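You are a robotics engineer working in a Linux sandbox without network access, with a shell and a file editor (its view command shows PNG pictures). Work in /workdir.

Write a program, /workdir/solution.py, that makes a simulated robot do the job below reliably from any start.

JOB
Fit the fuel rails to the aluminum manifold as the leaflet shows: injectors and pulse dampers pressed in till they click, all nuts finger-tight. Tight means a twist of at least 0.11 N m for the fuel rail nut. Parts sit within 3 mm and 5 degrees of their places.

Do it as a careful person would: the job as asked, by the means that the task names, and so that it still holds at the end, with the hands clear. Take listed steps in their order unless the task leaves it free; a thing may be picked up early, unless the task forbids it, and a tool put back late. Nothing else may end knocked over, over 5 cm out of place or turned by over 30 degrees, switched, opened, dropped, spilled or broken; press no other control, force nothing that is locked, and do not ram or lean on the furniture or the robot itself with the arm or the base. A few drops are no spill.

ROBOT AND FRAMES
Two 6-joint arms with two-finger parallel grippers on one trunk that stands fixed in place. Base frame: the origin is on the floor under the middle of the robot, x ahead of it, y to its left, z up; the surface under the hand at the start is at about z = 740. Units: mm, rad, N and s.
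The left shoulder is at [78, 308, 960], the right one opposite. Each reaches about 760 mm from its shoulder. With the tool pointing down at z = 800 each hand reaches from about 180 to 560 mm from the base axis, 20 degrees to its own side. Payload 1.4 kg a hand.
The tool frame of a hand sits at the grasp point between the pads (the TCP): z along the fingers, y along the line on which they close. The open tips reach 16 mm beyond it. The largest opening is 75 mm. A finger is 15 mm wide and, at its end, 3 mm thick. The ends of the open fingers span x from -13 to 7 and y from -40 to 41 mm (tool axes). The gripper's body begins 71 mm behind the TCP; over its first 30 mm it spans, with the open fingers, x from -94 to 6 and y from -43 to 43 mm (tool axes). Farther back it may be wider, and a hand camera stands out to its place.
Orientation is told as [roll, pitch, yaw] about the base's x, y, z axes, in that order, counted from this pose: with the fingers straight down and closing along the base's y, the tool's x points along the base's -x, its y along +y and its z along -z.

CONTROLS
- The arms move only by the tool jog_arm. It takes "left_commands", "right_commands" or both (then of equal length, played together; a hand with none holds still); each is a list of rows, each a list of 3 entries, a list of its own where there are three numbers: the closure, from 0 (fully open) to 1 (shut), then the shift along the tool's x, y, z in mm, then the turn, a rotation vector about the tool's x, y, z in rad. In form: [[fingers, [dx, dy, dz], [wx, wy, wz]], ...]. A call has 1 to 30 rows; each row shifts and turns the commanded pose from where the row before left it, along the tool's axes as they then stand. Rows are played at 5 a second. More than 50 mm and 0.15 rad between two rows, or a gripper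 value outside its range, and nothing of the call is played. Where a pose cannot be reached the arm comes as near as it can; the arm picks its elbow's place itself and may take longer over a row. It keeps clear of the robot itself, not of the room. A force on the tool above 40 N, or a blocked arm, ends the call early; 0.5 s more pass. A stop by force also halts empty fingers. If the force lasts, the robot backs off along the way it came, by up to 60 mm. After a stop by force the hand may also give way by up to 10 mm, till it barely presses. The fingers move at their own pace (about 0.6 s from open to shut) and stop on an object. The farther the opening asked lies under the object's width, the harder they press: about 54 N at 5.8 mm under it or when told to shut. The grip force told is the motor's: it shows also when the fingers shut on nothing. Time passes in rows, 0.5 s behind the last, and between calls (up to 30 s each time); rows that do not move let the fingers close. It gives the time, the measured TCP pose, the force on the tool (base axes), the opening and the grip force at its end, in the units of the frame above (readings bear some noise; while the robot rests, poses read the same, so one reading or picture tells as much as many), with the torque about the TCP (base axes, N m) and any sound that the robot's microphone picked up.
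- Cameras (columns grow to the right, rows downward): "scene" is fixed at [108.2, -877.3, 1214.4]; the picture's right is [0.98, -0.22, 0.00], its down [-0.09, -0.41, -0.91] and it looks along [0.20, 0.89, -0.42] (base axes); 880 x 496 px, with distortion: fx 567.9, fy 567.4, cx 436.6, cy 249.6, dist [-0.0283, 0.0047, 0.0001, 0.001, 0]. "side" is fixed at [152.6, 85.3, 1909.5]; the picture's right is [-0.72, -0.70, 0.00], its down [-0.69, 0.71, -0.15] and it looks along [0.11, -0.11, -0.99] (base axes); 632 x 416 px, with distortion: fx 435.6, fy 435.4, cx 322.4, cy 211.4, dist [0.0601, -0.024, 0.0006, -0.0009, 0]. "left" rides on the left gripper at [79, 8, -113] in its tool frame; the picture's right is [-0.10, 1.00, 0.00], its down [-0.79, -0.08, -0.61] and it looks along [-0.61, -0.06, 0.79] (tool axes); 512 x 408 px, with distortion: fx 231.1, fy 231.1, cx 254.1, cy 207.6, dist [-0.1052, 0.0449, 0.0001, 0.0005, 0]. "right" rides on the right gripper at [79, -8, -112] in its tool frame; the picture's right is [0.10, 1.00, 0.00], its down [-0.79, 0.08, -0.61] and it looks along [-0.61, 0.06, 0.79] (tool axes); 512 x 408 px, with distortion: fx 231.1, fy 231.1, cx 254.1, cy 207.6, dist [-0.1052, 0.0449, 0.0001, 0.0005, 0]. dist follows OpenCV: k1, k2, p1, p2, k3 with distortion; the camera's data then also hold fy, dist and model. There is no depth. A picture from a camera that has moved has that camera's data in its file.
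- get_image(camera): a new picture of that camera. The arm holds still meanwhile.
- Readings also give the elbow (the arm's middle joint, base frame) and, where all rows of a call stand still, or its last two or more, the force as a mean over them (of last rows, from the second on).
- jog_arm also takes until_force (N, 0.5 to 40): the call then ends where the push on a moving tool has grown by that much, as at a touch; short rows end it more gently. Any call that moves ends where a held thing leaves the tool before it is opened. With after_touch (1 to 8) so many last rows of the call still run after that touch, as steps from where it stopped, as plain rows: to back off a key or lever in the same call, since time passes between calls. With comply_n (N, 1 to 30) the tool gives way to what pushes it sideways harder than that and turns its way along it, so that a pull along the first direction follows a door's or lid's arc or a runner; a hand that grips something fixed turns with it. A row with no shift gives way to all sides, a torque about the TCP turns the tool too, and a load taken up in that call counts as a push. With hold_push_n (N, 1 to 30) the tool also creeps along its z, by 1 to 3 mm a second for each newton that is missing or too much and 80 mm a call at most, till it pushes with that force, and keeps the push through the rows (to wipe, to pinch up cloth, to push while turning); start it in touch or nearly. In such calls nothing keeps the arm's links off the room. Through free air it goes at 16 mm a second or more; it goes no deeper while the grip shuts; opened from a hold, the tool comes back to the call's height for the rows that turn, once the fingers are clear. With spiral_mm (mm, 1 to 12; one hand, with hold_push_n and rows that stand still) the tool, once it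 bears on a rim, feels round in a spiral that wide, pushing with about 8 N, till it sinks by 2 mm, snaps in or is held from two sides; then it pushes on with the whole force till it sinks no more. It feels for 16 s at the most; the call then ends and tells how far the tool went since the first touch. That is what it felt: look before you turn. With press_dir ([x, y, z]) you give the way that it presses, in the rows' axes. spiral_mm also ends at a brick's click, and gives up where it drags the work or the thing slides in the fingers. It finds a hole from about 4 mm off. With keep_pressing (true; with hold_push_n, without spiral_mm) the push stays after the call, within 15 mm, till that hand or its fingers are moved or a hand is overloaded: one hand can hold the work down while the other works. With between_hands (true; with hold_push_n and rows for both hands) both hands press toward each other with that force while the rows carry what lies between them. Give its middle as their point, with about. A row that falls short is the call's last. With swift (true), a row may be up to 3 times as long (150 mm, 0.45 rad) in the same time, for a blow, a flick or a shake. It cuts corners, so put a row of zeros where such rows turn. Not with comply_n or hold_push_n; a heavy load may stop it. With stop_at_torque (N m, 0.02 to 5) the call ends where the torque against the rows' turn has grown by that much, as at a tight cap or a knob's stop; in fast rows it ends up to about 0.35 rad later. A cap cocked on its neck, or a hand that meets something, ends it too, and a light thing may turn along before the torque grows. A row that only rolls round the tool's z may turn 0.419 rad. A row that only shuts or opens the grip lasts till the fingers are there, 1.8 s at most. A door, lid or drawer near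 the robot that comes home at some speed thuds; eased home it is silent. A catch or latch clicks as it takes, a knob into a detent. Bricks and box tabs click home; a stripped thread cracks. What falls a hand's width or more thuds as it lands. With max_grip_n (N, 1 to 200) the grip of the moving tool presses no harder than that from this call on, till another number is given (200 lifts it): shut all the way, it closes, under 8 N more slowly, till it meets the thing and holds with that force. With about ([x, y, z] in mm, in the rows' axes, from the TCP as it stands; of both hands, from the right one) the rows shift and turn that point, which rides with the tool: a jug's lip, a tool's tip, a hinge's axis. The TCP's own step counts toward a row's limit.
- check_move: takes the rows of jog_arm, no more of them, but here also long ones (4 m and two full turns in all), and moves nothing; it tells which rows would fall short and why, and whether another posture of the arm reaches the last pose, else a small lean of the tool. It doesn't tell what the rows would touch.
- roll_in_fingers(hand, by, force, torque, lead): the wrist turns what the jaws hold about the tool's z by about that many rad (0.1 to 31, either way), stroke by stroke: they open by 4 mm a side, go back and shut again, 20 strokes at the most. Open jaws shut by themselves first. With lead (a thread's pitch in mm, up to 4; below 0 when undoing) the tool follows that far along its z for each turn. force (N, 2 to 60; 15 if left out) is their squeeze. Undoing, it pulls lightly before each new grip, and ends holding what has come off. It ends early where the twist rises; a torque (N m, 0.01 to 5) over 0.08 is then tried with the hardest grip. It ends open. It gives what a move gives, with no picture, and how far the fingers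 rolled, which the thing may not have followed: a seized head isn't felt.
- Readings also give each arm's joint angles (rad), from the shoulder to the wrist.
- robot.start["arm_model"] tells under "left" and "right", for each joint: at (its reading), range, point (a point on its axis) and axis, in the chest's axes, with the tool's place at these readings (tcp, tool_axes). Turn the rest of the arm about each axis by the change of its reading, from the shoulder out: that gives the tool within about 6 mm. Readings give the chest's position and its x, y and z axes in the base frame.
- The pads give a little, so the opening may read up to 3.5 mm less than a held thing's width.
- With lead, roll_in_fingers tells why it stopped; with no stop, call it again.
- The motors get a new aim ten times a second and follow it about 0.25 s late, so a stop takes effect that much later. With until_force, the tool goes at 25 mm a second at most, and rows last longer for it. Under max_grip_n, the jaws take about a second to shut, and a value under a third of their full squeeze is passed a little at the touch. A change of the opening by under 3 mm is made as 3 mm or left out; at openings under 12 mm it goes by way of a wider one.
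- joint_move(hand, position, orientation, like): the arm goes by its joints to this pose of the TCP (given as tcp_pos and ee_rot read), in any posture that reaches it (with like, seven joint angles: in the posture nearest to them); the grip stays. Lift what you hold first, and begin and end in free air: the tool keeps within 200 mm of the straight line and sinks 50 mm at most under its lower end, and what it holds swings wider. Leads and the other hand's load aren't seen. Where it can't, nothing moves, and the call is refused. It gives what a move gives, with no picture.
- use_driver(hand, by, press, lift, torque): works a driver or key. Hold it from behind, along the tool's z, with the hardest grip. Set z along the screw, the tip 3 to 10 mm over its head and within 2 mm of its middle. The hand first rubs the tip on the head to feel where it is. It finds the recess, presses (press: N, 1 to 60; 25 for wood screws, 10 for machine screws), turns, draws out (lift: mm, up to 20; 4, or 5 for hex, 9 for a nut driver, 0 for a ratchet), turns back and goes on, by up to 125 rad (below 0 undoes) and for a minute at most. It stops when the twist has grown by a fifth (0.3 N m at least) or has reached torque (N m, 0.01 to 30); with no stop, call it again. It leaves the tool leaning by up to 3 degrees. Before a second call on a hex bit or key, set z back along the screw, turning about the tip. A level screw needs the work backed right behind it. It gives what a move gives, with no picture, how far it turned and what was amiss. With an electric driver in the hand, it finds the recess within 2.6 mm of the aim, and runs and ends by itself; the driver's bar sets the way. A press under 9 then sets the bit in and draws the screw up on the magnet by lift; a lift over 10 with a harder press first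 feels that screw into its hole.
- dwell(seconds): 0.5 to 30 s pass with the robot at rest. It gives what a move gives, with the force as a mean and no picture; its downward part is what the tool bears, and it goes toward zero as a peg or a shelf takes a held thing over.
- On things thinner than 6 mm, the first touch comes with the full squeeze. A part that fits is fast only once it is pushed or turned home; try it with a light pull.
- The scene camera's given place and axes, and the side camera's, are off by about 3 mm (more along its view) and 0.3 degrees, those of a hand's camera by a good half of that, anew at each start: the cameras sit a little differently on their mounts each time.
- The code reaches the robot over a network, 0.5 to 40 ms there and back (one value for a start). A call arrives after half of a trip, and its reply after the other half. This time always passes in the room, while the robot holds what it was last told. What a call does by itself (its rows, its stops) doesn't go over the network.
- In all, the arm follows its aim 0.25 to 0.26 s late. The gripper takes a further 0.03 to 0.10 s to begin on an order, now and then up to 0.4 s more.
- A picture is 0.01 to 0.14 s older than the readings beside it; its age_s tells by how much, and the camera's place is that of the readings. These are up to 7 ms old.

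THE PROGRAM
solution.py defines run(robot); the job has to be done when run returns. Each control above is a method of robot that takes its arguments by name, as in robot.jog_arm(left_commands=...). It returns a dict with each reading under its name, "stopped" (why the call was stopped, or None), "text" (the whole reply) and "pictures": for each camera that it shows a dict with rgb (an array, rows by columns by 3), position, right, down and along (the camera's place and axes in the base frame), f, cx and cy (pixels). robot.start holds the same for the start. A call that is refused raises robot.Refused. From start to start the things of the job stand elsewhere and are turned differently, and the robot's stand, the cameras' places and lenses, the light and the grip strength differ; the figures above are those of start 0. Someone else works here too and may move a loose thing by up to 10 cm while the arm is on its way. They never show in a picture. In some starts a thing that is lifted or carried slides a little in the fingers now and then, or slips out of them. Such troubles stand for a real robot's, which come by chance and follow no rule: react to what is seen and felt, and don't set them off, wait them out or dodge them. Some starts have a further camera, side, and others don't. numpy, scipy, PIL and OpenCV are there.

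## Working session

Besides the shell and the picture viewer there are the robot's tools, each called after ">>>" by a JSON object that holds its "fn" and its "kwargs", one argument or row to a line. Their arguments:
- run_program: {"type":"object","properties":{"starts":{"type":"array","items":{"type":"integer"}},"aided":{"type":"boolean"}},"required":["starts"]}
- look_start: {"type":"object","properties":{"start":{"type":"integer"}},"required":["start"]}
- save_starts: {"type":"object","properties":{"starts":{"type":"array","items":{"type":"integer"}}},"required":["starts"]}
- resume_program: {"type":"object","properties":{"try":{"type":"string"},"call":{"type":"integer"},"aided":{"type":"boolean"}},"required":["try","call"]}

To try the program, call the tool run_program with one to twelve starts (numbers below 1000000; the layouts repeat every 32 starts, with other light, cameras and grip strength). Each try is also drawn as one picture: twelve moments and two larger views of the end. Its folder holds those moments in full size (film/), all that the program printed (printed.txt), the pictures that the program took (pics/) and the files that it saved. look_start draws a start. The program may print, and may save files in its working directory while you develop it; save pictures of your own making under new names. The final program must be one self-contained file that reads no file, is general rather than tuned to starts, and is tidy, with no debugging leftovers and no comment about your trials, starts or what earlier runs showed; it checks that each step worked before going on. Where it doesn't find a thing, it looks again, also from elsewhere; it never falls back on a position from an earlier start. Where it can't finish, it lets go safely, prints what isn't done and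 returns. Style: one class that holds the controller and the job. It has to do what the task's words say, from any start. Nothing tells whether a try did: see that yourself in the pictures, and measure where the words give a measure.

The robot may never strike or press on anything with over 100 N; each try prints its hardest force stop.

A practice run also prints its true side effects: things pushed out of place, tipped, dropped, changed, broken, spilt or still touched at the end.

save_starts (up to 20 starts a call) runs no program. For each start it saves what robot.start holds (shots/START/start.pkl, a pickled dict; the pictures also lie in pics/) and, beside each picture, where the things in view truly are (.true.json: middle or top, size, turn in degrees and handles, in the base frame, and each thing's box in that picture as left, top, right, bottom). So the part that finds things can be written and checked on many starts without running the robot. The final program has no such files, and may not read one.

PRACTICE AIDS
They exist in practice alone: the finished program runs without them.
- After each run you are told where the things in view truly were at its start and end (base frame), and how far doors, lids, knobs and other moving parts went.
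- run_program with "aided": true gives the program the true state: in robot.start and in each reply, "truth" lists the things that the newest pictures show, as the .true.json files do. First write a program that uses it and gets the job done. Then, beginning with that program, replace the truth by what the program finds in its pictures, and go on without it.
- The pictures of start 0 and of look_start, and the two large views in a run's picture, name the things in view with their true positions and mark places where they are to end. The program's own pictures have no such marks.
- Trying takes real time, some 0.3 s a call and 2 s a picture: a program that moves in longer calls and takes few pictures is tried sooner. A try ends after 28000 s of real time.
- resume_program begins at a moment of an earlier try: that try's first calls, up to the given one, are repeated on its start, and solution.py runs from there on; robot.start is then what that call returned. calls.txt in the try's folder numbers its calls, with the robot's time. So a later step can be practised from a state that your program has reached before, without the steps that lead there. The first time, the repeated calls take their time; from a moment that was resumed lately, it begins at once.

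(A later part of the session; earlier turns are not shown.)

```bash
cd /workdir; cat src/a_geometry.py src/b_arm.py
```

```text
"""Fits the fuel rails to the manifold in the order of the leaflet."""
import itertools
from types import SimpleNamespace as Record

import cv2
import numpy as np
from scipy.sparse.csgraph import dijkstra
from scipy.spatial import ConvexHull
from scipy.spatial.transform import Rotation

# ---------------------------------------------------------------------------
# Rigid motions: poses are 4 x 4 matrices, in mm and rad
# ---------------------------------------------------------------------------

X, Y, Z = np.eye(3)


def unit(v):
    v = np.asarray(v, float)
    return v / np.maximum(np.linalg.norm(v, axis=-1, keepdims=True), 1e-12)


def pose(axes=np.eye(3), at=(0, 0, 0)):
    T = np.eye(4)
    T[:3, :3], T[:3, 3] = axes, at
    return T


def shift(*at):
    return pose(at=at if len(at) == 3 else at[0])


def turn(vector, about=(0, 0, 0)):
    """The rotation by a rotation vector about a point."""
    R = cv2.Rodrigues(np.asarray(vector, float))[0]
    return pose(R, about - R @ about)


def turn_of(T):
    return Rotation.from_matrix(T[:3, :3]).as_rotvec()


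def inverse(T):
    return pose(T[:3, :3].T, -T[:3, :3].T @ T[:3, 3])


def apply(T, points):
    return np.asarray(points, float) @ T[:3, :3].T + T[:3, 3]


def apply_all(poses, points):
    """The points under each of an array of poses."""
    return points @ np.swapaxes(poses[..., :3, :3], -1, -2) + poses[..., None, :3, 3]


def nudged(T, step):
    """T shifted by step[:3] and turned about its origin by step[3:], in outer axes."""
    return shift(step[:3]) @ turn(step[3:], T[:3, 3]) @ T


def difference(A, B):
    """The step that nudges B onto A."""
    return np.r_[A[:3, 3] - B[:3, 3], turn_of(A @ inverse(B))]


def angle_between(a, b):
    return np.arccos(np.clip(unit(a) @ unit(b), -1, 1))


def swing(a, b, about=(0, 0, 0)):
    """The shortest rotation that takes direction a to direction b."""
    axis = np.cross(a, b)
    if np.linalg.norm(axis) < 1e-9:
        axis = np.cross(a, X if abs(unit(a)[0]) < 0.9 else Y)
    return turn(unit(axis) * angle_between(a, b), about)


def wrap(angle):
    return (angle + np.pi) % (2 * np.pi) - np.pi


def heading(v):
    return np.arctan2(v[1], v[0])


# ---------------------------------------------------------------------------
# Bodies: unions of painted convex solids, used for seeing and for keeping clear
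# ---------------------------------------------------------------------------

PAINTS = {
    "wood": (160, 122, 82), "alloy": (120, 120, 124), "hole": (28, 26, 26),
    "black": (42, 40, 42), "teal": (35, 125, 125), "steel": (160, 152, 150),
    "red": (150, 30, 30), "brass": (150, 110, 28), "seal": (110, 45, 30),
    "robot": (48, 46, 46), "paper": (190, 180, 175),
}
PAINT = {name: index for index, name in enumerate(PAINTS)}


def solid(paint, points):
    """The convex hull of points, with its planes and the edges between them."""
    hull = ConvexHull(np.asarray(points, float))
    _, first, face = np.unique(hull.equations.round(4) + 0.0, axis=0, return_index=True, return_inverse=True)
    edges = {}
    for i, (corners, others) in enumerate(zip(hull.simplices, hull.neighbors)):
        for k, j in enumerate(others):
            if i < j and face[i] != face[j]:
                edges[tuple(np.delete(corners, k))] = hull.equations[[i, j], :3]
    corners = hull.points[hull.vertices]
    middle = (corners.min(0) + corners.max(0)) / 2
    return Record(paint=PAINT[paint], corners=corners, planes=hull.equations[first], middle=middle,
                  radius=np.linalg.norm(corners - middle, axis=1).max(),
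                  edges=hull.points[list(edges)], normals=np.array(list(edges.values())))


def lathe(paint, profile, place=np.eye(4), sides=24):
    """A round solid from a convex profile of (height, radius) pairs."""
    a = 2 * np.pi * np.arange(sides) / sides
    return solid(paint, apply(place, np.vstack([np.c_[r * np.cos(a), r * np.sin(a), np.full(sides, z)]
                                                for z, r in profile])))


def rod(paint, radius, low, high, place=np.eye(4), sides=24):
    return lathe(paint, [(low, radius), (high, radius)], place, sides)


def slab(paint, half_x, half_y, low, high, corner=0.0, place=np.eye(4)):
    """A box whose upright edges are rounded."""
    arc = [(np.cos(a), np.sin(a)) for a in np.linspace(0, np.pi / 2, 5 if corner else 1)]
    return solid(paint, apply(place, [(sx * (half_x - corner + corner * c), sy * (half_y - corner + corner * s), z)
                                      for sx in (-1, 1) for sy in (-1, 1) for c, s in arc for z in (low, high)]))


def body(solids, spacing=2.0):
    """Solids joined, with points spread along their edges."""
    points, tangents, normals, owners, lengths = [], [], [], [], []
    for index, s in enumerate(solids):
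        for (a, b), pair in zip(s.edges, s.normals):
            length = np.linalg.norm(b - a)
            count = max(int(length / spacing + 0.7), int(length > 0.6))
            for k in range(count):
                points.append(a + (b - a) * (k + 0.5) / count)
                tangents.append((b - a) / length)
                normals.append(pair)
                owners.append(index)
                lengths.append(length / count)
    corners = np.vstack([s.corners for s in solids])
    middle = (corners.min(0) + corners.max(0)) / 2
    return Record(solids=solids, points=np.array(points), tangents=np.array(tangents), normals=np.array(normals),
                  owners=np.array(owners), paints=np.array([solids[i].paint for i in owners]), lengths=np.array(lengths),
                  middles=np.array([s.middle for s in solids]), radii=np.array([s.radius for s in solids]),
                  corners=corners, middle=middle, radius=np.linalg.norm(corners - middle, axis=1).max())


def cast(origin, directions, scene):
    """Distance, paint, scene index and surface normal of what each ray meets first; the bare bench is index -1."""
    depth = np.full(len(directions), np.inf)
    paint = np.full(len(directions), PAINT["wood"])
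    owner = np.full(len(directions), -1)
    normal = np.tile(Z, (len(directions), 1))
    for index, (shape, T) in enumerate(scene):
        eye = apply(inverse(T), origin)
        rays = directions @ T[:3, :3]
        to_body = shape.middle - eye
        near = np.flatnonzero(to_body @ to_body - np.maximum(rays @ to_body, 0) ** 2 < shape.radius ** 2)
        if not len(near):
            continue
        to_solids = shape.middles - eye
        crossing = (to_solids ** 2).sum(1) - np.maximum(rays[near] @ to_solids.T, 0) ** 2 < shape.radii ** 2
        for k in np.flatnonzero(crossing.any(0)):
            s, rows = shape.solids[k], near[crossing[:, k]]
            slope = rays[rows] @ s.planes[:, :3].T + 1e-12
            reach = -(s.planes[:, :3] @ eye + s.planes[:, 3]) / slope
            entries = np.where(slope < 0, reach, -np.inf)
            enter, leave = entries.max(1), np.where(slope > 0, reach, np.inf).min(1)
            hit = (enter < leave) & (enter > 0) & (enter < depth[rows])
            rows = rows[hit]
            depth[rows], paint[rows], owner[rows] = enter[hit], s.paint, index
            normal[rows] = s.planes[entries[hit].argmax(1), :3] @ T[:3, :3].T
    return depth, paint, owner, normal


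def clearance(points, scene, horizon=40.0):
    """A lower bound of each point's distance from the scene, capped at the horizon."""
    gap = np.full(len(points), horizon)
    for shape, T in scene:
        near = np.flatnonzero(((points - apply(T, shape.middle)) ** 2).sum(1) < (shape.radius + horizon) ** 2)
        if not len(near):
            continue
        local = apply(inverse(T), points[near])
        apart = (local ** 2).sum(1)[:, None] - 2 * local @ shape.middles.T + (shape.middles ** 2).sum(1)
        close = apart < (shape.radii + horizon) ** 2
        for k in np.flatnonzero(close.any(0)):
            planes, rows = shape.solids[k].planes, close[:, k]
            distance = (local[rows] @ planes[:, :3].T + planes[:, 3]).max(1)
            gap[near[rows]] = np.minimum(gap[near[rows]], distance)
    return gap



# ---------------------------------------------------------------------------
# The arms: their geometry, the errors of their readings, and the room they take
# ---------------------------------------------------------------------------

SIDES = {"left": 1, "right": -1}
JOINTS = [(2, (0, 0, 0)), (1, (20, 0, 0)), (1, (0, 0, 264)), (1, (245, 0, 60)), (0, (0, 0, -74)), (2, (0, 0, 0))]
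FINGERS_DOWN = pose(np.diag([-1.0, 1.0, -1.0]))
FLANGE = shift(-44, 0, -166.3) @ FINGERS_DOWN
LOWEST = np.array([-2.4, -1.2, -1.1, -3.0, -1.5, -2.03])
HIGHEST = np.array([2.4, 2.0, 1.4, -0.06, 1.5, 2.03])
MASSES = [(1, 1.2, (0, 0, 132)), (2, 1.0, (122, 0, 30)), (3, 0.45, (0, 0, -44)), (6, 0.9, (-40, 0, -105))]
JOINT_STIFFNESS = np.array([80.0, 80.0, 80.0, 20.0, 10.0, 5.0])
JOINT_DELAY = np.array([0.06, 0.06, 0.06, 0.15, 0.18, 0.2])
DEAD_BAND = np.array([0.0065, 0.0065, 0.007, 0.01, 0.01, 0.01])
WIDEST = 75.0
TRUNK_GUARD = 1.0
BENCH = 740.0

# How far each unknown of an arm may be off: base, joint zeros, sag per N m, play, and the camera's mount.
ARM_SPREAD = np.r_[20, 20, 10, 0.02, 0.02, 0.002, np.full(6, 0.06), 1e-5, 0.001, 0.001, 0.01, 0.01, 1e-5,
                   np.full(6, 0.002), np.full(3, 1.2), np.full(3, 0.003)]
USUAL_ERRORS = np.r_[np.zeros(13), 0.0009, 0.0009, 0.009, 0.009, np.zeros(13)]


def spin(axis, angles):
    """Rotations about one coordinate axis, for any array of angles."""
    T = np.tile(np.eye(4), np.shape(angles) + (1, 1))
    i, j = (axis + 1) % 3, (axis + 2) % 3
    T[..., i, i] = T[..., j, j] = np.cos(angles)
    T[..., j, i] = np.sin(angles)
    T[..., i, j] = -T[..., j, i]
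    return T


def shoulder(side):
    return np.array([60.0, 300.0 * side, 960.0])


def frames(side, angles):
    """The frames of the six joints and of the tool, for any array of joint angles."""
    T, chain = shift(shoulder(side)), []
    for k, (axis, offset) in enumerate(JOINTS):
        T = T @ shift(offset) @ spin(axis, angles[..., k])
        chain.append(T)
    return np.stack(chain + [T @ FLANGE], -3)


def forward(side, angles):
    return frames(side, angles)[..., 6, :, :]


def backward(side, T):
    """The joint angles for any array of tool poses; NaN where out of reach."""
    wrist = T @ inverse(FLANGE)
    x, y, z = np.moveaxis(wrist[..., :3, 3] - shoulder(side), -1, 0)
    pan = np.arctan2(y, x)
    M = spin(2, -pan) @ wrist
    pitch = np.arctan2(M[..., 0, 2], M[..., 2, 2])
    out, up = np.hypot(x, y) - 20 + 74 * np.sin(pitch), z + 74 * np.cos(pitch)
    span = np.hypot(out, up)
    cosine = (264 ** 2 + span ** 2 - 245 ** 2 - 60 ** 2) / (2 * 264 * span)
    lift = np.arctan2(out, up) - np.arccos(np.where(np.abs(cosine) < 1, cosine, np.nan))
    slope = np.arctan2(60, 245) - np.arctan2(up - 264 * np.cos(lift), out - 264 * np.sin(lift))
    return np.stack([pan, lift, slope - lift, pitch - slope, -np.arcsin(np.clip(M[..., 1, 2], -1, 1)),
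                     np.arctan2(M[..., 1, 0], M[..., 1, 1])], -1)


def slack(angles):
    """The least distance of any joint from its limits; negative where out of reach."""
    return np.nan_to_num(np.minimum(angles - LOWEST, HIGHEST - angles).min(-1), nan=-1.0)


def joint_axes(chain):
    return np.stack([chain[..., k, :3, axis] for k, (axis, _) in enumerate(JOINTS)], -2)


def torques(chain, point, force):
    """The joints' torques, in N m, from a force at a point."""
    return (joint_axes(chain) * np.cross(point[..., None, :] - chain[..., :6, :3, 3], force)).sum(-1) / 1000


def weight_torques(side, angles):
    chain = frames(side, angles)
    return sum(torques(chain, (chain[..., link, :3, :] @ np.r_[place, 1]), -9.81 * mass * Z) * (np.arange(6) <= link)
               for link, mass, place in MASSES)


def joint_lag(arm, angles, ways, load=0.0):
    """How far the joints trail their commands as they move in these ways, with further torques to bear."""
    weight = weight_torques(arm.side, angles)
    friction = arm.friction + 0.16 * np.abs(weight - load) / JOINT_STIFFNESS
    return arm.droop + (load - 0.03 * weight) / JOINT_STIFFNESS + ways * friction


def true_base(arm, errors):
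    return shift(errors[:3]) @ turn(errors[3:6], shoulder(arm.side))


def true_frames(arm, angles, pull=0.0, errors=None):
    """Where the arm truly is at these readings; pull is each motor's way of pulling, from -1 to 1."""
    errors = arm.errors if errors is None else errors
    bend = errors[6:12] + errors[12:18] * weight_torques(arm.side, angles) + errors[18:24] * pull
    return true_base(arm, errors) @ frames(arm.side, angles + bend)


def true_mount(arm, errors=None):
    return nudged(arm.mount, (arm.errors if errors is None else errors)[24:])


def readings_for(arm, T, sag=True):
    """The readings at which the tool truly has these poses."""
    angles = backward(arm.side, inverse(true_base(arm, arm.errors)) @ T) - arm.errors[6:12]
    return angles - arm.errors[12:18] * weight_torques(arm.side, angles) if sag else angles


def usual_mount(side):
    right, along = unit([-0.0975 * side, 0.9952, 0]), unit([-0.6091, -0.0597 * side, 0.7909])
    down = unit(np.cross(along, right))
    return pose(np.array([right, down, np.cross(right, down)]).T, (78.96, 7.67 * side, -112.27))


def tool_at(point, yaw=0.0, lean=0.0, roll=0.0):
    """A tool pose that leans its fingers out along a heading and is rolled about them."""
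    return shift(point) @ spin(2, yaw) @ spin(1, -np.asarray(lean)) @ spin(2, roll) @ FINGERS_DOWN


# A finger's sections from its tip back: z, front x, back x and thickness, in the tool's axes.
FINGER = np.array([(14.7, 6.6, -5.0, 2.8), (-4, 7.1, -20.0, 5.3), (-22, 7.7, -31.6, 10.2),
                   (-44, 8.3, -52.0, 18.9), (-58, 8.7, -76.0, 21.0), (-71, 9.1, -90.0, 20.0)])
PALM = body([slab("robot", 51, 43, -92, -68, place=shift(-39, 0, 0)), rod("robot", 29, -200, -90, shift(-44, 0, 0))], 8)
FINGER_SHAPES = [body([solid("robot", [(x, side * y, z) for z, *xs, thick in pair for x in xs for y in (0, thick)])
                       for pair in zip(FINGER, FINGER[1:])]) for side in (-1, 1)]


def hand_scene(T, opening):
    return [(PALM, T)] + [(shape, T @ shift(0, side * opening / 2, 0)) for side, shape in zip((-1, 1), FINGER_SHAPES)]


def finger_balls():
    """Balls (x, y, z, radius) that fill the finger on the +y side, from its face outward."""
    balls = []
    for z in (13.3, 9, 4, -2, -9, -17, -27, -39, -52, -64):
        front, back, thick = (np.interp(-z, -FINGER[:, 0], FINGER[:, k]) for k in (1, 2, 3))
        count = int((front - back - thick) / (thick + 1.5)) + 2
        balls += [(x, thick / 2, z, thick / 2) for x in np.linspace(back + 0.6 * thick, front - thick / 2, count)]
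    return np.array(balls)


FINGER_BALLS = finger_balls()
HAND_BALLS = np.vstack([FINGER_BALLS * [1, -1, 1, 1], FINGER_BALLS,
                        [(x, y, -80, 15) for x in np.linspace(-79, 0, 4) for y in np.linspace(-31, 31, 4)],
                        [(-44, 0, z, 33) for z in (-110, -140, -170)],
                        [(x, x / 10, -128 + x / 9, 10) for x in (0, 20, 40, 60)], [(83, 8, -119, 20)]])
BALL_TRAVEL = np.sign(HAND_BALLS[:, 1]) * (np.arange(len(HAND_BALLS)) < 2 * len(FINGER_BALLS)) / 2
LINK_BALLS = [(1, (0, 0, z), 45) for z in (150, 210, 264)] + [
    (2, (x, 0, 60), 40) for x in (20, 75, 130, 185, 245)] + [(3, (0, 0, -40), 42), (3, (0, 0, -74), 42)]
LINK_SHAPES = [(1, body([rod("robot", 45, -30, 300, sides=8)], 99)),
               (2, body([rod("robot", 42, -30, 285, shift(0, 0, 55) @ turn(Y * np.pi / 2), 8)], 99)),
               (3, body([rod("robot", 45, -110, 30, sides=8)], 99)),
               (6, body([slab("robot", 52, 20, -145, -98, place=shift(52, 0, 0))], 99))]
TRUNK = body([slab("robot", 121, 432, 794, 857, place=shift(42, 0, 0)), rod("robot", 40, 857, 1900, shift(-53, 0, 0), 8),
              *[rod("robot", 48, 857, 990, shift(60, y, 0), 12) for y in (-300, 300)]], 99)


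def arm_balls(side, chain, opening, load=np.zeros((0, 4))):
    """Centres and radii of the balls of an arm and its load, for any array of postures.

    The radii hold a margin that grows with the distance from the fingertips.
    """
    hand = (HAND_BALLS[:, :3] + np.multiply.outer(np.multiply.outer(opening, BALL_TRAVEL), Y)) * [1, side, 1]
    axes, origin = np.swapaxes(chain[..., 6, :3, :3], -1, -2), chain[..., 6, None, :3, 3]
    centres = [hand @ axes + origin, load[:, :3] @ axes + origin]
    centres += [(chain[..., link, :3, :] @ np.r_[place, 1])[..., None, :] for link, place, _ in LINK_BALLS]
    margin = 0.045 * np.maximum(np.linalg.norm(HAND_BALLS[:, :3], axis=1) - 15, 0)
    return np.concatenate(centres, -2), np.r_[HAND_BALLS[:, 3] + margin, load[:, 3], [r for _, _, r in LINK_BALLS]]


def room_for(arm, angles, scene, opening, load=np.zeros((0, 4)), horizon=30.0):
    """The least clearance of an arm from a scene, from the bench and from the trunk, in each of these postures."""
    centres, radii = arm_balls(arm.side, true_frames(arm, angles), opening, load)
    gaps = centres[..., 2] - BENCH - radii
    for group in (radii < 12, radii >= 12):
        points = centres[..., group, :]
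        gap = clearance(points.reshape(-1, 3), scene, horizon + radii[group].max()).reshape(points.shape[:-1])
        gaps[..., group] = np.minimum(gaps[..., group], gap - radii[group])
    told = arm_balls(arm.side, frames(arm.side, angles), opening, load)[0]
    guard = clearance(told.reshape(-1, 3), [(TRUNK, np.eye(4))], 90).reshape(gaps.shape) - radii - TRUNK_GUARD
    return np.minimum(np.minimum(gaps, guard).min(-1), horizon)
```

```bash
cd /workdir; cat src/g_job.py
```

```text
# ---------------------------------------------------------------------------
# The controller and the job
# ---------------------------------------------------------------------------

SAFE_HEIGHT = 105.0
GAZE = unit([-0.33, 0.0, 0.94])
FINEST = np.array([0.0004, 0.0005, 0.0006, 0.001, 0.0015, 0.004])


def in_reach_steps(start, poses):
    """The poses, with others put between wherever a step is too long for one row."""
    steps = [start]
    for T in poses:
        last, step = steps[-1], difference(T, steps[-1])
        count = int(max(np.linalg.norm(step[:3]) / 49, np.linalg.norm(step[3:]) / 0.148)) + 1
        steps += [nudged(last, step * k / count) for k in range(1, count + 1)]
    return steps[1:]


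class Job:
    """Drives both arms and does the steps of the leaflet."""

    def __init__(self, robot):
        self.robot = robot
        self.random = np.random.default_rng(0)
        self.arms = [Record(name=name, side=side, mount=usual_mount(side), errors=USUAL_ERRORS.copy(),
                            expected=USUAL_ERRORS.copy(), mount_spread=ARM_SPREAD[24:], sightings=[], closure=0.0,
                            droop=np.zeros(6), friction=DEAD_BAND.copy(), held=None, doubt=45.0)
                     for name, side in SIDES.items()]
        self.kinds = part_kinds()
        self.seats = seats()
        self.manifold = None
        self.fixtures = []
        self.boards = []
        self.parts = []
        self.read(robot.start)
        for arm in self.arms:
            arm.command = arm.tool
            arm.bias = view_of(robot.start["pictures"][arm.name]).pose[:3, 3] - (arm.tool @ arm.mount)[:3, 3]

    # ----- Moving -----

    def read(self, reply):
        self.reply = reply
        for arm in self.arms:
            if arm.name + "_tcp_pos" in reply:
                axes = Rotation.from_euler("xyz", reply[arm.name + "_ee_rot"]).as_matrix()
                arm.tool = pose(axes, reply[arm.name + "_tcp_pos"]) @ FINGERS_DOWN
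                arm.angles = backward(arm.side, arm.tool)
                arm.force = np.array(reply[arm.name + "_force"])
                arm.moment = np.array(reply[arm.name + "_moment"])
                arm.opening = reply[arm.name + "_gripper_width"]

    def pull(self, arm):
        return np.nan_to_num(np.tanh((backward(arm.side, arm.command) - arm.angles) / 0.002))

    def posture(self, arm):
        return true_frames(arm, arm.angles, self.pull(arm))

    def tool(self, arm):
        return self.posture(arm)[6]

    def play(self, arm, commands, **options):
        """Plays commanded poses as rows; gives whether all were played."""
        for first in range(0, len(commands), 30):
            rows = []
            for T in commands[first:first + 30]:
                step = inverse(arm.command) @ T
                move, twist = step[:3, 3].round(1), turn_of(step).round(4)
                rows.append([arm.closure, move.tolist(), twist.tolist()])
                arm.command = arm.command @ shift(move) @ turn(twist)
            self.read(self.robot.jog_arm(**{arm.name + "_commands": rows}, **options))
            if self.reply["stopped"] or "out of reach" in self.reply["text"]:
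                log("STOPPED")
                self.anchor(arm)
                return False
        return True

    def anchor(self, arm):
        """Makes the commanded pose known again."""
        T = arm.tool
        try:
            self.read(self.robot.joint_move(hand=arm.name, position=T[:3, 3].tolist(), orientation=Rotation.from_matrix(
                (T @ FINGERS_DOWN)[:3, :3]).as_euler("xyz").tolist()))
        except self.robot.Refused as refusal:
            log("anchor refused", refusal)
        arm.command = T

    def follow(self, arm, path, speed=1.0, rest=1, **options):
        """Runs along joint readings with eased ends, leading the joints by their friction and their delay."""
        path = np.vstack([arm.angles, path])
        effort = np.maximum(np.linalg.norm(np.diff(forward(arm.side, path)[:, :3, 3], axis=0), axis=1) / 44,
                            np.linalg.norm(np.diff(path, axis=0), axis=1) / 0.15)
        along = np.r_[0, np.cumsum(effort + 1e-9)]
        count = int(along[-1] / speed) + 1
        while True:
            pace = np.minimum(np.minimum(np.arange(1, count + 1), np.arange(count, 0, -1)), 3.0)
            share = np.r_[0, np.cumsum(pace) / pace.sum(), np.ones(rest)]
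            angles = np.stack([np.interp(share * along[-1], along, column) for column in path.T], 1)
            steps, ways = np.diff(angles, axis=0), [np.zeros(6)]
            for step in steps:
                ways.append(np.where(np.abs(step) > 1e-4, np.sign(step), ways[-1]))
            lead = joint_lag(arm, angles[1:], np.array(ways[1:]))
            ahead = np.vstack([steps[1:], np.zeros(6)])
            lead += 5 * JOINT_DELAY * np.sign(steps) * np.minimum(np.abs(steps), np.abs(ahead)) * (steps * ahead > 0)
            commands = forward(arm.side, angles[1:] + lead)
            if len(in_reach_steps(commands[0], commands[1:])) < len(commands):
                break
            count += 1 + count // 12
        arm.ways = ways[-1]
        return self.play(arm, in_reach_steps(arm.command, commands), **options)

    def learn_lag(self, arm, before):
        """After a move through free air, takes what the joints trail by as their droop and friction."""
        trail = np.nan_to_num(backward(arm.side, arm.command) - arm.angles)
        miss = np.clip(trail - joint_lag(arm, arm.angles, arm.ways), -0.008, 0.008)
        miss *= (arm.angles - before) * arm.ways > 0.0015
        arm.droop = arm.droop + 0.15 * miss
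        arm.friction = np.clip(arm.friction + 0.07 * arm.ways * miss, 0.3 * DEAD_BAND, 2 * DEAD_BAND)

    def readings_along(self, arm, targets):
        """Joint readings along straight lines from the tool's true pose through the targets."""
        poses = [self.tool(arm)]
        for target in targets:
            start, step = poses[-1], difference(target, poses[-1])
            count = int(np.linalg.norm(step[:3]) / 8 + np.linalg.norm(step[3:]) / 0.05) + 1
            poses += [nudged(start, step * k / count) for k in range(1, count + 1)]
        angles = readings_for(arm, np.array(poses))
        still = np.abs(angles - angles[0]).max(0) < FINEST
        return np.where(still, arm.angles, arm.angles + angles[1:] - angles[0]
                        + arm.errors[18:24] * (self.pull(arm) - np.sign(angles[-1] - angles[-2])))

    def glide(self, arm, *targets, speed=0.3, rest=1):
        """Moves the tool along straight lines through these poses."""
        path = self.readings_along(arm, targets)
        return bool((slack(path) > -0.025).all()) and self.follow(arm, path, speed, rest)

    def settle(self, arm, target, tolerance=0.7, point=(0, 0, 0), tries=6, via=()):
        """Glides to a pose through free air and corrects till a point of the tool is within tolerance."""
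        for attempt in range(tries):
            before = arm.angles
            if not self.glide(arm, *(() if attempt else via), target):
                return False
            self.learn_lag(arm, before)
            tool = self.tool(arm)
            miss = (apply(target, point) - apply(tool, point)) * [1, 1, 0.5]
            if np.linalg.norm(miss) < tolerance * (1 + 0.12 * attempt) and np.linalg.norm(difference(target, tool)[3:]) < 0.02:
                break
        log("      settle", attempt + 1, miss * [1, 1, 2])
        return True

    def bear(self, arm, goals, forces, point=(0, 0, 0), **options):
        """Row by row, commands the tool to stand at the goals and push with the forces at one of its points."""
        angles = readings_for(arm, np.array(goals))
        chain = frames(arm.side, angles)
        load = torques(chain, chain[:, 6, :3] @ np.r_[point, 1], np.array(forces, float)[:, None])
        commands = forward(arm.side, angles + joint_lag(arm, angles, 0.0, load))
        return self.play(arm, in_reach_steps(arm.command, commands), **options)

    def grip(self, arm, opening, **options):
        arm.closure = float(np.clip(1 - opening / WIDEST, 0, 1))
        return self.play(arm, [arm.command] * 2, **options)

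    def scene(self, arm=None, without=()):
        """All that stands about, for an arm that has to keep clear of it."""
        things = [(TRUNK, np.eye(4)), (MANIFOLD, self.manifold), *self.fixtures]
        things += [(board.shape, T) for board, T in self.boards]
        things += [(part.kind.shape, part.pose) for part in self.parts
                   if not any(part is other for other in (*without, *(a.held for a in self.arms)))]
        return things + (self.shapes_of(self.other(arm)) if arm else [])

    def other(self, arm):
        return self.arms[arm is self.arms[0]]

    def shapes_of(self, arm):
        chain = self.posture(arm)
        return hand_scene(chain[6], arm.opening) + [(shape, chain[k]) for k, shape in LINK_SHAPES]

    def room(self, arm, angles, scene):
        """The least clearance of an arm, with what it holds, in each of these postures."""
        load = np.zeros((0, 4))
        if arm.held:
            balls = arm.held.kind.balls
            load = np.c_[apply(inverse(arm.grasp), balls[:, :3]), balls[:, 3]]
        return room_for(arm, angles, scene, max(arm.opening, WIDEST * (1 - arm.closure)), load)

    def route(self, arm, goal):
        """A path of joint readings to the goal that keeps clear of everything, or None."""
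        scene, start = self.scene(arm), arm.angles
        wanted = min(arm.doubt + 10, 28)
        ends = np.minimum(self.room(arm, np.array([start, goal]), scene) - 1, wanted)
        points = forward(arm.side, np.array([start, goal]))[:, :3, 3]

        def leg(a, b):
            return np.linspace(a, b, int(np.abs((b - a) * [500, 500, 400, 240, 180, 100]).sum() / 22) + 2)[1:]

        def clear(a, b):
            path = leg(a, b)
            apart = np.linalg.norm(forward(arm.side, path)[:, None, :3, 3] - points, axis=2)
            apart += 60 * np.linalg.norm(path[:, None] - [start, goal], axis=2)
            high = forward(arm.side, path)[:, 2, 3] >= np.minimum((points[:, 2] - 12 + 0.5 * apart).min(1), BENCH + SAFE_HEIGHT)
            return high.all() and (self.room(arm, path, scene) >= np.minimum((ends + 0.12 * apart).min(1), wanted)).all()

        def lifted(angles):
            T = forward(arm.side, angles)
            inward = unit((shoulder(arm.side) - T[:3, 3]) * [1, 1, 0]) * np.sign(angles[1])
            tries = backward(arm.side, np.array([shift(up * Z + back * inward) @ T for up in (70, 150) for back in (0, 50)]))
            return list(tries[slack(tries) > 0])

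        nodes = [start, goal, *lifted(start), *lifted(goal)]
        known = {}
        for _ in range(4):
            apart = np.linalg.norm((np.array(nodes)[:, None] - nodes) * [2, 2, 2, 1, 1, 1], axis=2) + 0.3
            while True:
                for (i, j), free in known.items():
                    apart[i, j] = apart[j, i] = apart[i, j] if free else 0
                before = dijkstra(apart, indices=1, return_predecessors=True)[1]
                if before[0] < 0:
                    break
                order = [0]
                while order[-1] != 1:
                    order.append(before[order[-1]])
                for i, j in zip(order, order[1:]):
                    if not known.setdefault((i, j), (i, j) in known or clear(nodes[i], nodes[j])):
                        break
                else:
                    return np.vstack([leg(nodes[i], nodes[j]) for i, j in zip(order, order[1:])])
            share = self.random.uniform(-0.1, 1.1, (60, 1))
            tries = start + share * (goal - start) + self.random.normal([0, -0.35, 0, 0, 0, 0], 0.35, (60, 6))
            tries = tries[slack(tries) > 0]
            nodes += list(tries[self.room(arm, tries, scene) > wanted][:7])
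        return None

    def travel(self, arm, goal):
        """Goes to joint readings through free air; gives whether it got there."""
        path = self.route(arm, goal)
        if path is None:
            log("no route", arm.name, goal)
        if path is None or not self.follow(arm, path, rest=2):
            return False
        self.learn_lag(arm, path[max(len(path) - 4, 0)])
        return True

    def park(self, arm):
        goal = np.array([0.9 * arm.side, -0.1, 0.35, -0.5, 0, 0])
        return np.abs(arm.angles - goal).max() < 0.1 or self.travel(arm, goal)

    # ----- Looking -----

    def look(self, arm):
        """A picture from the hand, placed by what is known of the arm's errors."""
        for _ in range(4):
            view = view_of(self.robot.get_image(camera=arm.name)["pictures"][arm.name])
            drift = view.pose[:3, 3] - (arm.tool @ usual_mount(arm.side))[:3, 3] - arm.bias
            if np.linalg.norm(drift) < 0.7:
                arm.bias += 0.3 * drift
                break
            log("   drift", drift)
            self.play(arm, [arm.command])
        view.arm, view.angles, view.pull = arm, arm.angles, self.pull(arm)
        view.wood = wood_tint(view)
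        view.opening = arm.opening
        self.placed(view)
        view.own = [(shape, inverse(view.pose) @ T) for shape, T in
                    hand_scene(self.tool(arm), arm.opening) + self.shapes_of(self.other(arm))]
        keep(view)
        return view

    def placed(self, view):
        view.pose = true_frames(view.arm, view.angles, view.pull)[6] @ true_mount(view.arm)
        return view

    def viewpoints(self, arm, point, distances, count=400, without=(), lowest=SAFE_HEIGHT):
        """Random clear postures in which the hand's camera has the point in plain sight."""
        draw = self.random.uniform
        T = tool_at((0, 0, 0), heading(point - shoulder(arm.side)) + draw(-1, 1, count), draw(-0.4, 0.9, count),
                    draw(-1.8, 1.8, count))
        T[:, :3, 3] = point - (T[:, :3, :3] @ (arm.mount[:3, 3] + GAZE * draw(*distances, (count, 1)))[..., None])[..., 0]
        angles = readings_for(arm, T)
        able = (slack(angles) > 0.08) & (angles[:, 2] > -0.85) & (T[:, 2, 3] > BENCH + lowest)
        rays = (T[able] @ arm.mount)[:, :3, 3] - point
        angles = angles[able][cast(point, unit(rays), self.scene(without=without))[0] > np.linalg.norm(rays, axis=1)]
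        return angles[self.room(arm, angles, self.scene()) > min(arm.doubt + 10, 29)] if len(angles) else angles

    def find_manifold(self):
        """The manifold's pose from the fixed cameras, else from the hands'."""
        views = [view_of(picture) for name, picture in self.robot.start["pictures"].items() if name not in SIDES]
        prior = stiffness([20, 20, 0.1], [1e-3, 1e-3, 0.1])
        fits = [fit([view], MANIFOLD, spot_manifold(view), prior, reaches=(4, 3, 2, 2)) for view in views]
        best = max(fits, key=lambda found: found.score)
        log("manifold", best.scores, best.pose[:3, 3], heading(best.pose[:3, 0]))
        self.manifold = levelled(best.pose)
        self.fixtures = [(wedge(420), self.manifold @ shift(140, 0, 0))]
        return views

    def fit_mount(self, arm):
        """Finds how the camera sits on its mount from the open fingertips in its picture."""
        view = view_of(self.robot.start["pictures"][arm.name])
        view.pose, view.size = arm.mount, np.array([view.size[0], 262])
        tips = body([solid("robot", apply(T, s.corners)) for shape, T in hand_scene(np.eye(4), arm.opening)[1:]
                     for s in shape.solids])
        prior = pivoted(np.diag(ARM_SPREAD[24:] ** -2.0), arm.mount[:3, 3])
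        found = fit([view], tips, np.eye(4), prior, [(PALM, np.eye(4))], reaches=(5, 4, 3, 2, 2))
        log("mount", found.score, difference(inverse(found.pose) @ arm.mount, arm.mount))
        if found.score > 0.4:
            arm.mount = inverse(found.pose) @ arm.mount
            arm.mount_spread = np.r_[0.3, 0.2, 0.3, 0.002, 0.002, 0.002]

    def sight_manifold(self, view):
        """Fits the manifold in a hand's picture and adds that to the arm's sightings."""
        arm, best = view.arm, None
        for attempt in range(12 if arm.doubt > 10 else 2):
            guess = nudged(self.manifold, np.r_[self.random.normal(0, arm.doubt / 3 * (attempt > 0), 3), 0, 0, 0])
            found = fit([view], MANIFOLD, guess, stiffness(arm.doubt, arm.doubt / 500), most=400,
                        reaches=(20, 14, 10, 8, 5, 3) if arm.doubt > 10 or attempt else (6, 4))
            found = fit([view], MANIFOLD, found.pose, stiffness(20, 0.1), reaches=(3, 2, 2), most=1000)
            best = found if best is None or found.score > best.score else best
            if best.score > 0.55:
                break
        log("sight", arm.name, attempt, round(best.score, 2), round(best.count), difference(best.pose, self.manifold) * [1, 1, 1, 57, 57, 57])
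        if best.score < 0.45 or best.count < 80:
            return False
        spread = np.linalg.inv(best.seen + stiffness(20, 0.1)) + np.linalg.inv(stiffness(0.3, 0.001))
        arm.sightings.append(Record(angles=view.angles, pull=view.pull, seen=inverse(view.pose) @ best.pose,
                                    root=np.linalg.cholesky(np.linalg.inv(spread)).T))
        misses = refine_arm(arm, self.manifold, (0.01, 0.01, 1e-4))
        arm.doubt = max(3.0, 45 / len(arm.sightings) ** 1.3)
        log("   misses", misses)
        return True

    def calibrate(self, arm, count=10):
        """Learns the arm's errors from pictures of the manifold, taken in postures as unlike as can be."""
        taken, views = [], []
        for attempt in range(2 * count):
            if len(arm.sightings) >= count:
                break
            reach = (290, 340) if len(arm.sightings) < 2 else (200, 300)
            options = np.vstack([self.viewpoints(arm, apply(self.manifold, (0, y * arm.side, PORT_TOP + 1)), reach, 150)
                                 for y in (-20, 30, 80)])
            if not len(options):
                continue
            weights = np.array([3, 1.5, 1.5, 1.2, 1.2, 0.5])
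            novelty = np.linalg.norm((options[:, None] - np.reshape(taken, (-1, 6))) * weights, axis=2).min(1, initial=9)
            goal = options[np.argmax(novelty - 0.2 * np.abs(options - arm.angles).max(1))]
            taken.append(goal)
            if self.travel(arm, goal):
                views.append(self.look(arm))
                self.sight_manifold(views[-1])
        return [self.placed(view) for view in views]

    def find_leaflet(self, views):
        """Finds the standing leaflet by the foot of its sheet, and keeps the room behind it."""
        ys = np.linspace(-204, 204, 28)
        paper = [(3, y, 14) for y in ys] + [(3 + 0.58 * up, y, 14 + up) for y in (-205, 205) for up in (5, 10, 15, 20)]
        bench = [(-12, y, 0) for y in ys] + [(3 + 0.58 * up, y, 14 + up) for y in (-218, 218) for up in (0, 3, 6, 9)]
        mark, T = climb(contrast(views, "paper", paper, bench), self.manifold[None] @ shift(220, 0, 0), (45, 110, 0.1),
                        2500, (1, 0.15, 0.08, 0.04, 0.02))
        log("leaflet", mark, T[:2, 3], heading(T[:3, 0]))
        if mark > 0.12:
            self.fixtures = [(wedge(218), T)]

    def sweep(self, cells, enough):
        """Yields pictures from the hands till all but enough of these points of the bench have been in plain sight."""
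        cells = cells[clearance(cells, self.scene()) > 0]
        for arm in self.arms:
            mine, left = cells[:, 1] * arm.side >= 0, np.ones(len(cells), bool)
            while (mine & left).sum() > enough:
                todo = cells[mine & left]
                aims = todo[self.random.integers(len(todo), size=10)]
                options = np.vstack([self.viewpoints(arm, aim, (220, 330), 120) for aim in aims])
                if not len(options):
                    break
                gains = well_placed(true_frames(arm, options)[:, 6] @ arm.mount, todo).sum(1)
                gains = gains / (1 + 0.25 * np.abs(options - arm.angles).max(1))
                if gains.max() < 1 or not self.go(arm, options[gains.argmax()]):
                    break
                view = self.look(arm)
                seen = well_placed(view.pose, cells) & shown(view, cells, self.scene())
                log("sweep", arm.name, len(todo), round(gains.max()), (seen & mine & left).sum())
                yield view
                if not (seen & mine & left).any():
                    break
                left &= ~seen
            cells = cells[left]
            self.park(arm)

    def levels_at(self, point, doubt=10.0):
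        """The heights of the surfaces on which something may rest near a point."""
        for board, T in self.boards:
            within = (board.half - np.abs(apply(inverse(T), point)[:2])).min()
            if within > -doubt:
                return [BENCH + board.height] + [BENCH] * int(within < doubt)
        return [BENCH]

    def sockets(self, kind):
        """The poses in which a part of this kind stands in a hole of a board."""
        sunk = {"injector": (RACK, 7.6, COLLAR), "spacer": (TRAY, 8.7, 14.0), "damper": (TRAY, 5.5, 9.9)}
        return [T @ shift(x, y, board.height - sunk[kind.name][2]) for board, T in self.boards for x, y, r in board.holes
                if kind.name in sunk and board is sunk[kind.name][0] and r == sunk[kind.name][1]]

    def identify(self, view, patch, paint, known=()):
        """The fit of a resting part of this paint that best explains a patch, or None."""
        tries = list(known)
        for kind in self.kinds.values():
            if kind.paint == paint and patch.area < 9 * kind.area:
                rests = [resting(kind, rest, level) for rest in kind.rests for level in self.levels_at(patch.spot, 20)]
                tries += [(kind, T) for T in guesses(view, kind, patch, rests)]
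                for socket in self.sockets(kind):
                    if np.linalg.norm(project(view, apply(socket, kind.spots.mean(0))) - patch.middle) < 14 * patch.scale:
                        tries += [(kind, T) for T in guesses(view, kind, patch, [socket], 2)]
        found = best_rest(view, patch, tries, self.scene(without=self.loose()))
        if found:
            DEBUG.append((view, found.kind, found))
        return found

    def notice(self, view, reach=380.0):
        """Adds the parts that a picture shows newly or better than before, and forgets those that it shows gone."""
        mask_known(view, self.scene(without=self.loose()) + self.loads())
        near = np.array([shift(x, y, 0) for x in (-5, 0, 5) for y in (-5, 0, 5)])
        for part in self.loose():
            spots = apply(part.pose, part.kind.spots)
            if well_placed(view.pose, spots).all() and shown(view, spots, self.scene(without=[part]) + self.loads()).all():
                if showing(view, part.kind.paint, project(view, apply_all(near, spots))).mean(1).max() < 0.25:
                    log("gone", part.kind.name, part.pose[:3, 3])
                    self.forget(part)
        for kind in (self.kinds[name] for name in ("rail", "injector", "nut", "spacer")):
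            for patch in patches(view, kind, reach):
                there = [part for part in self.loose() if kind.paint in ("black", part.kind.paint)
                         and touches(view, part, patch)]
                if len(there) > 1 or there and (there[0].kind.paint != kind.paint or there[0].worth > 0.6 * patch.scale):
                    continue
                found = self.identify(view, patch, kind.paint, [(part.kind, part.pose) for part in there])
                if found and found.merit > (0.35 if kind.paint == "black" else 0.1):
                    self.enter(found, found.merit * found.visible * patch.scale, there)

    def enter(self, found, worth, same):
        """Lists a newly fitted part, unless a better sighting claims its patch or its room."""
        spots = apply(found.pose, found.kind.spots)
        same = same + [part for part in self.loose() if part.kind.paint == found.kind.paint
                       and (clearance(spots, [(part.kind.shape, part.pose)]) < 1).mean() > 0.1]
        if all(worth > part.worth for part in same):
            part = same[0] if same else Record(seat=None, mishaps=0)
            self.parts = [other for other in self.parts if not any(other is old for old in same)] + [part]
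            part.kind, part.pose, part.merit, part.worth = found.kind, found.pose, found.merit * found.visible, worth

    def loads(self):
        """What the hands hold, as part of a scene."""
        return [(arm.held.kind.shape, self.tool(arm) @ inverse(arm.grasp)) for arm in self.arms if arm.held]

    def inspect(self, part):
        """Takes a close look at a loose part from a new side; gives whether it is still listed."""
        middle = apply(part.pose, part.kind.shape.middle)
        distances = (210, 260) if part.kind.name == "rail" else (150, 200)
        for arm in sorted(self.arms, key=lambda arm: -arm.side * middle[1]):
            options = self.viewpoints(arm, middle, distances, 1200, [part], 45)
            if not arm.held and len(options):
                eyes = unit((true_frames(arm, options)[:, 6] @ arm.mount)[:, :3, 3] - middle)
                cost = 6 * np.abs(eyes[:, 2] - 0.78) + 0.4 * np.abs(options - arm.angles).max(1)
                cost += 2 * np.maximum(eyes @ getattr(part, "seen_from", 0 * Z) - 0.5, 0)
                if self.go(arm, options[cost.argmin()]):
                    part.worth, part.seen_from = min(part.worth, 0.15), eyes[cost.argmin()]
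                    self.notice(self.look(arm))
                    break
        if part.worth <= 0.15:
            self.forget(part)
        return any(part is other for other in self.parts)

    def go(self, arm, goal):
        """Travels to joint readings, first parking the other arm if it is in the way."""
        other = self.other(arm)
        alone = self.room(arm, goal[None], self.scene())[0]
        if self.room(arm, goal[None], self.scene(arm))[0] < min(alone, 25) - 0.1:
            self.park(other)
        return self.travel(arm, goal) or self.park(other) and self.travel(arm, goal)

    def survey(self):
        """Finds the boards and the loose parts."""
        views = list(self.sweep(bench_cells(), 12))
        boards = [(board, find_board(views, board, self.manifold)) for board in (RACK, TRAY)]
        self.boards = [(board, T) for board, T in boards if T is not None]
        while views:
            self.notice(views.pop())
        for part in sorted(self.loose(), key=lambda part: part.pose[1, 3]):
            if part.merit < 0.45 and any(part is other for other in self.parts):
                self.inspect(part)

    def forget(self, part):
        self.parts = [other for other in self.parts if other is not part]

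    def loose(self, kind=None):
        return [part for part in self.parts if part.seat is None and (kind is None or part.kind is kind)
                and not any(part is arm.held for arm in self.arms)]
```

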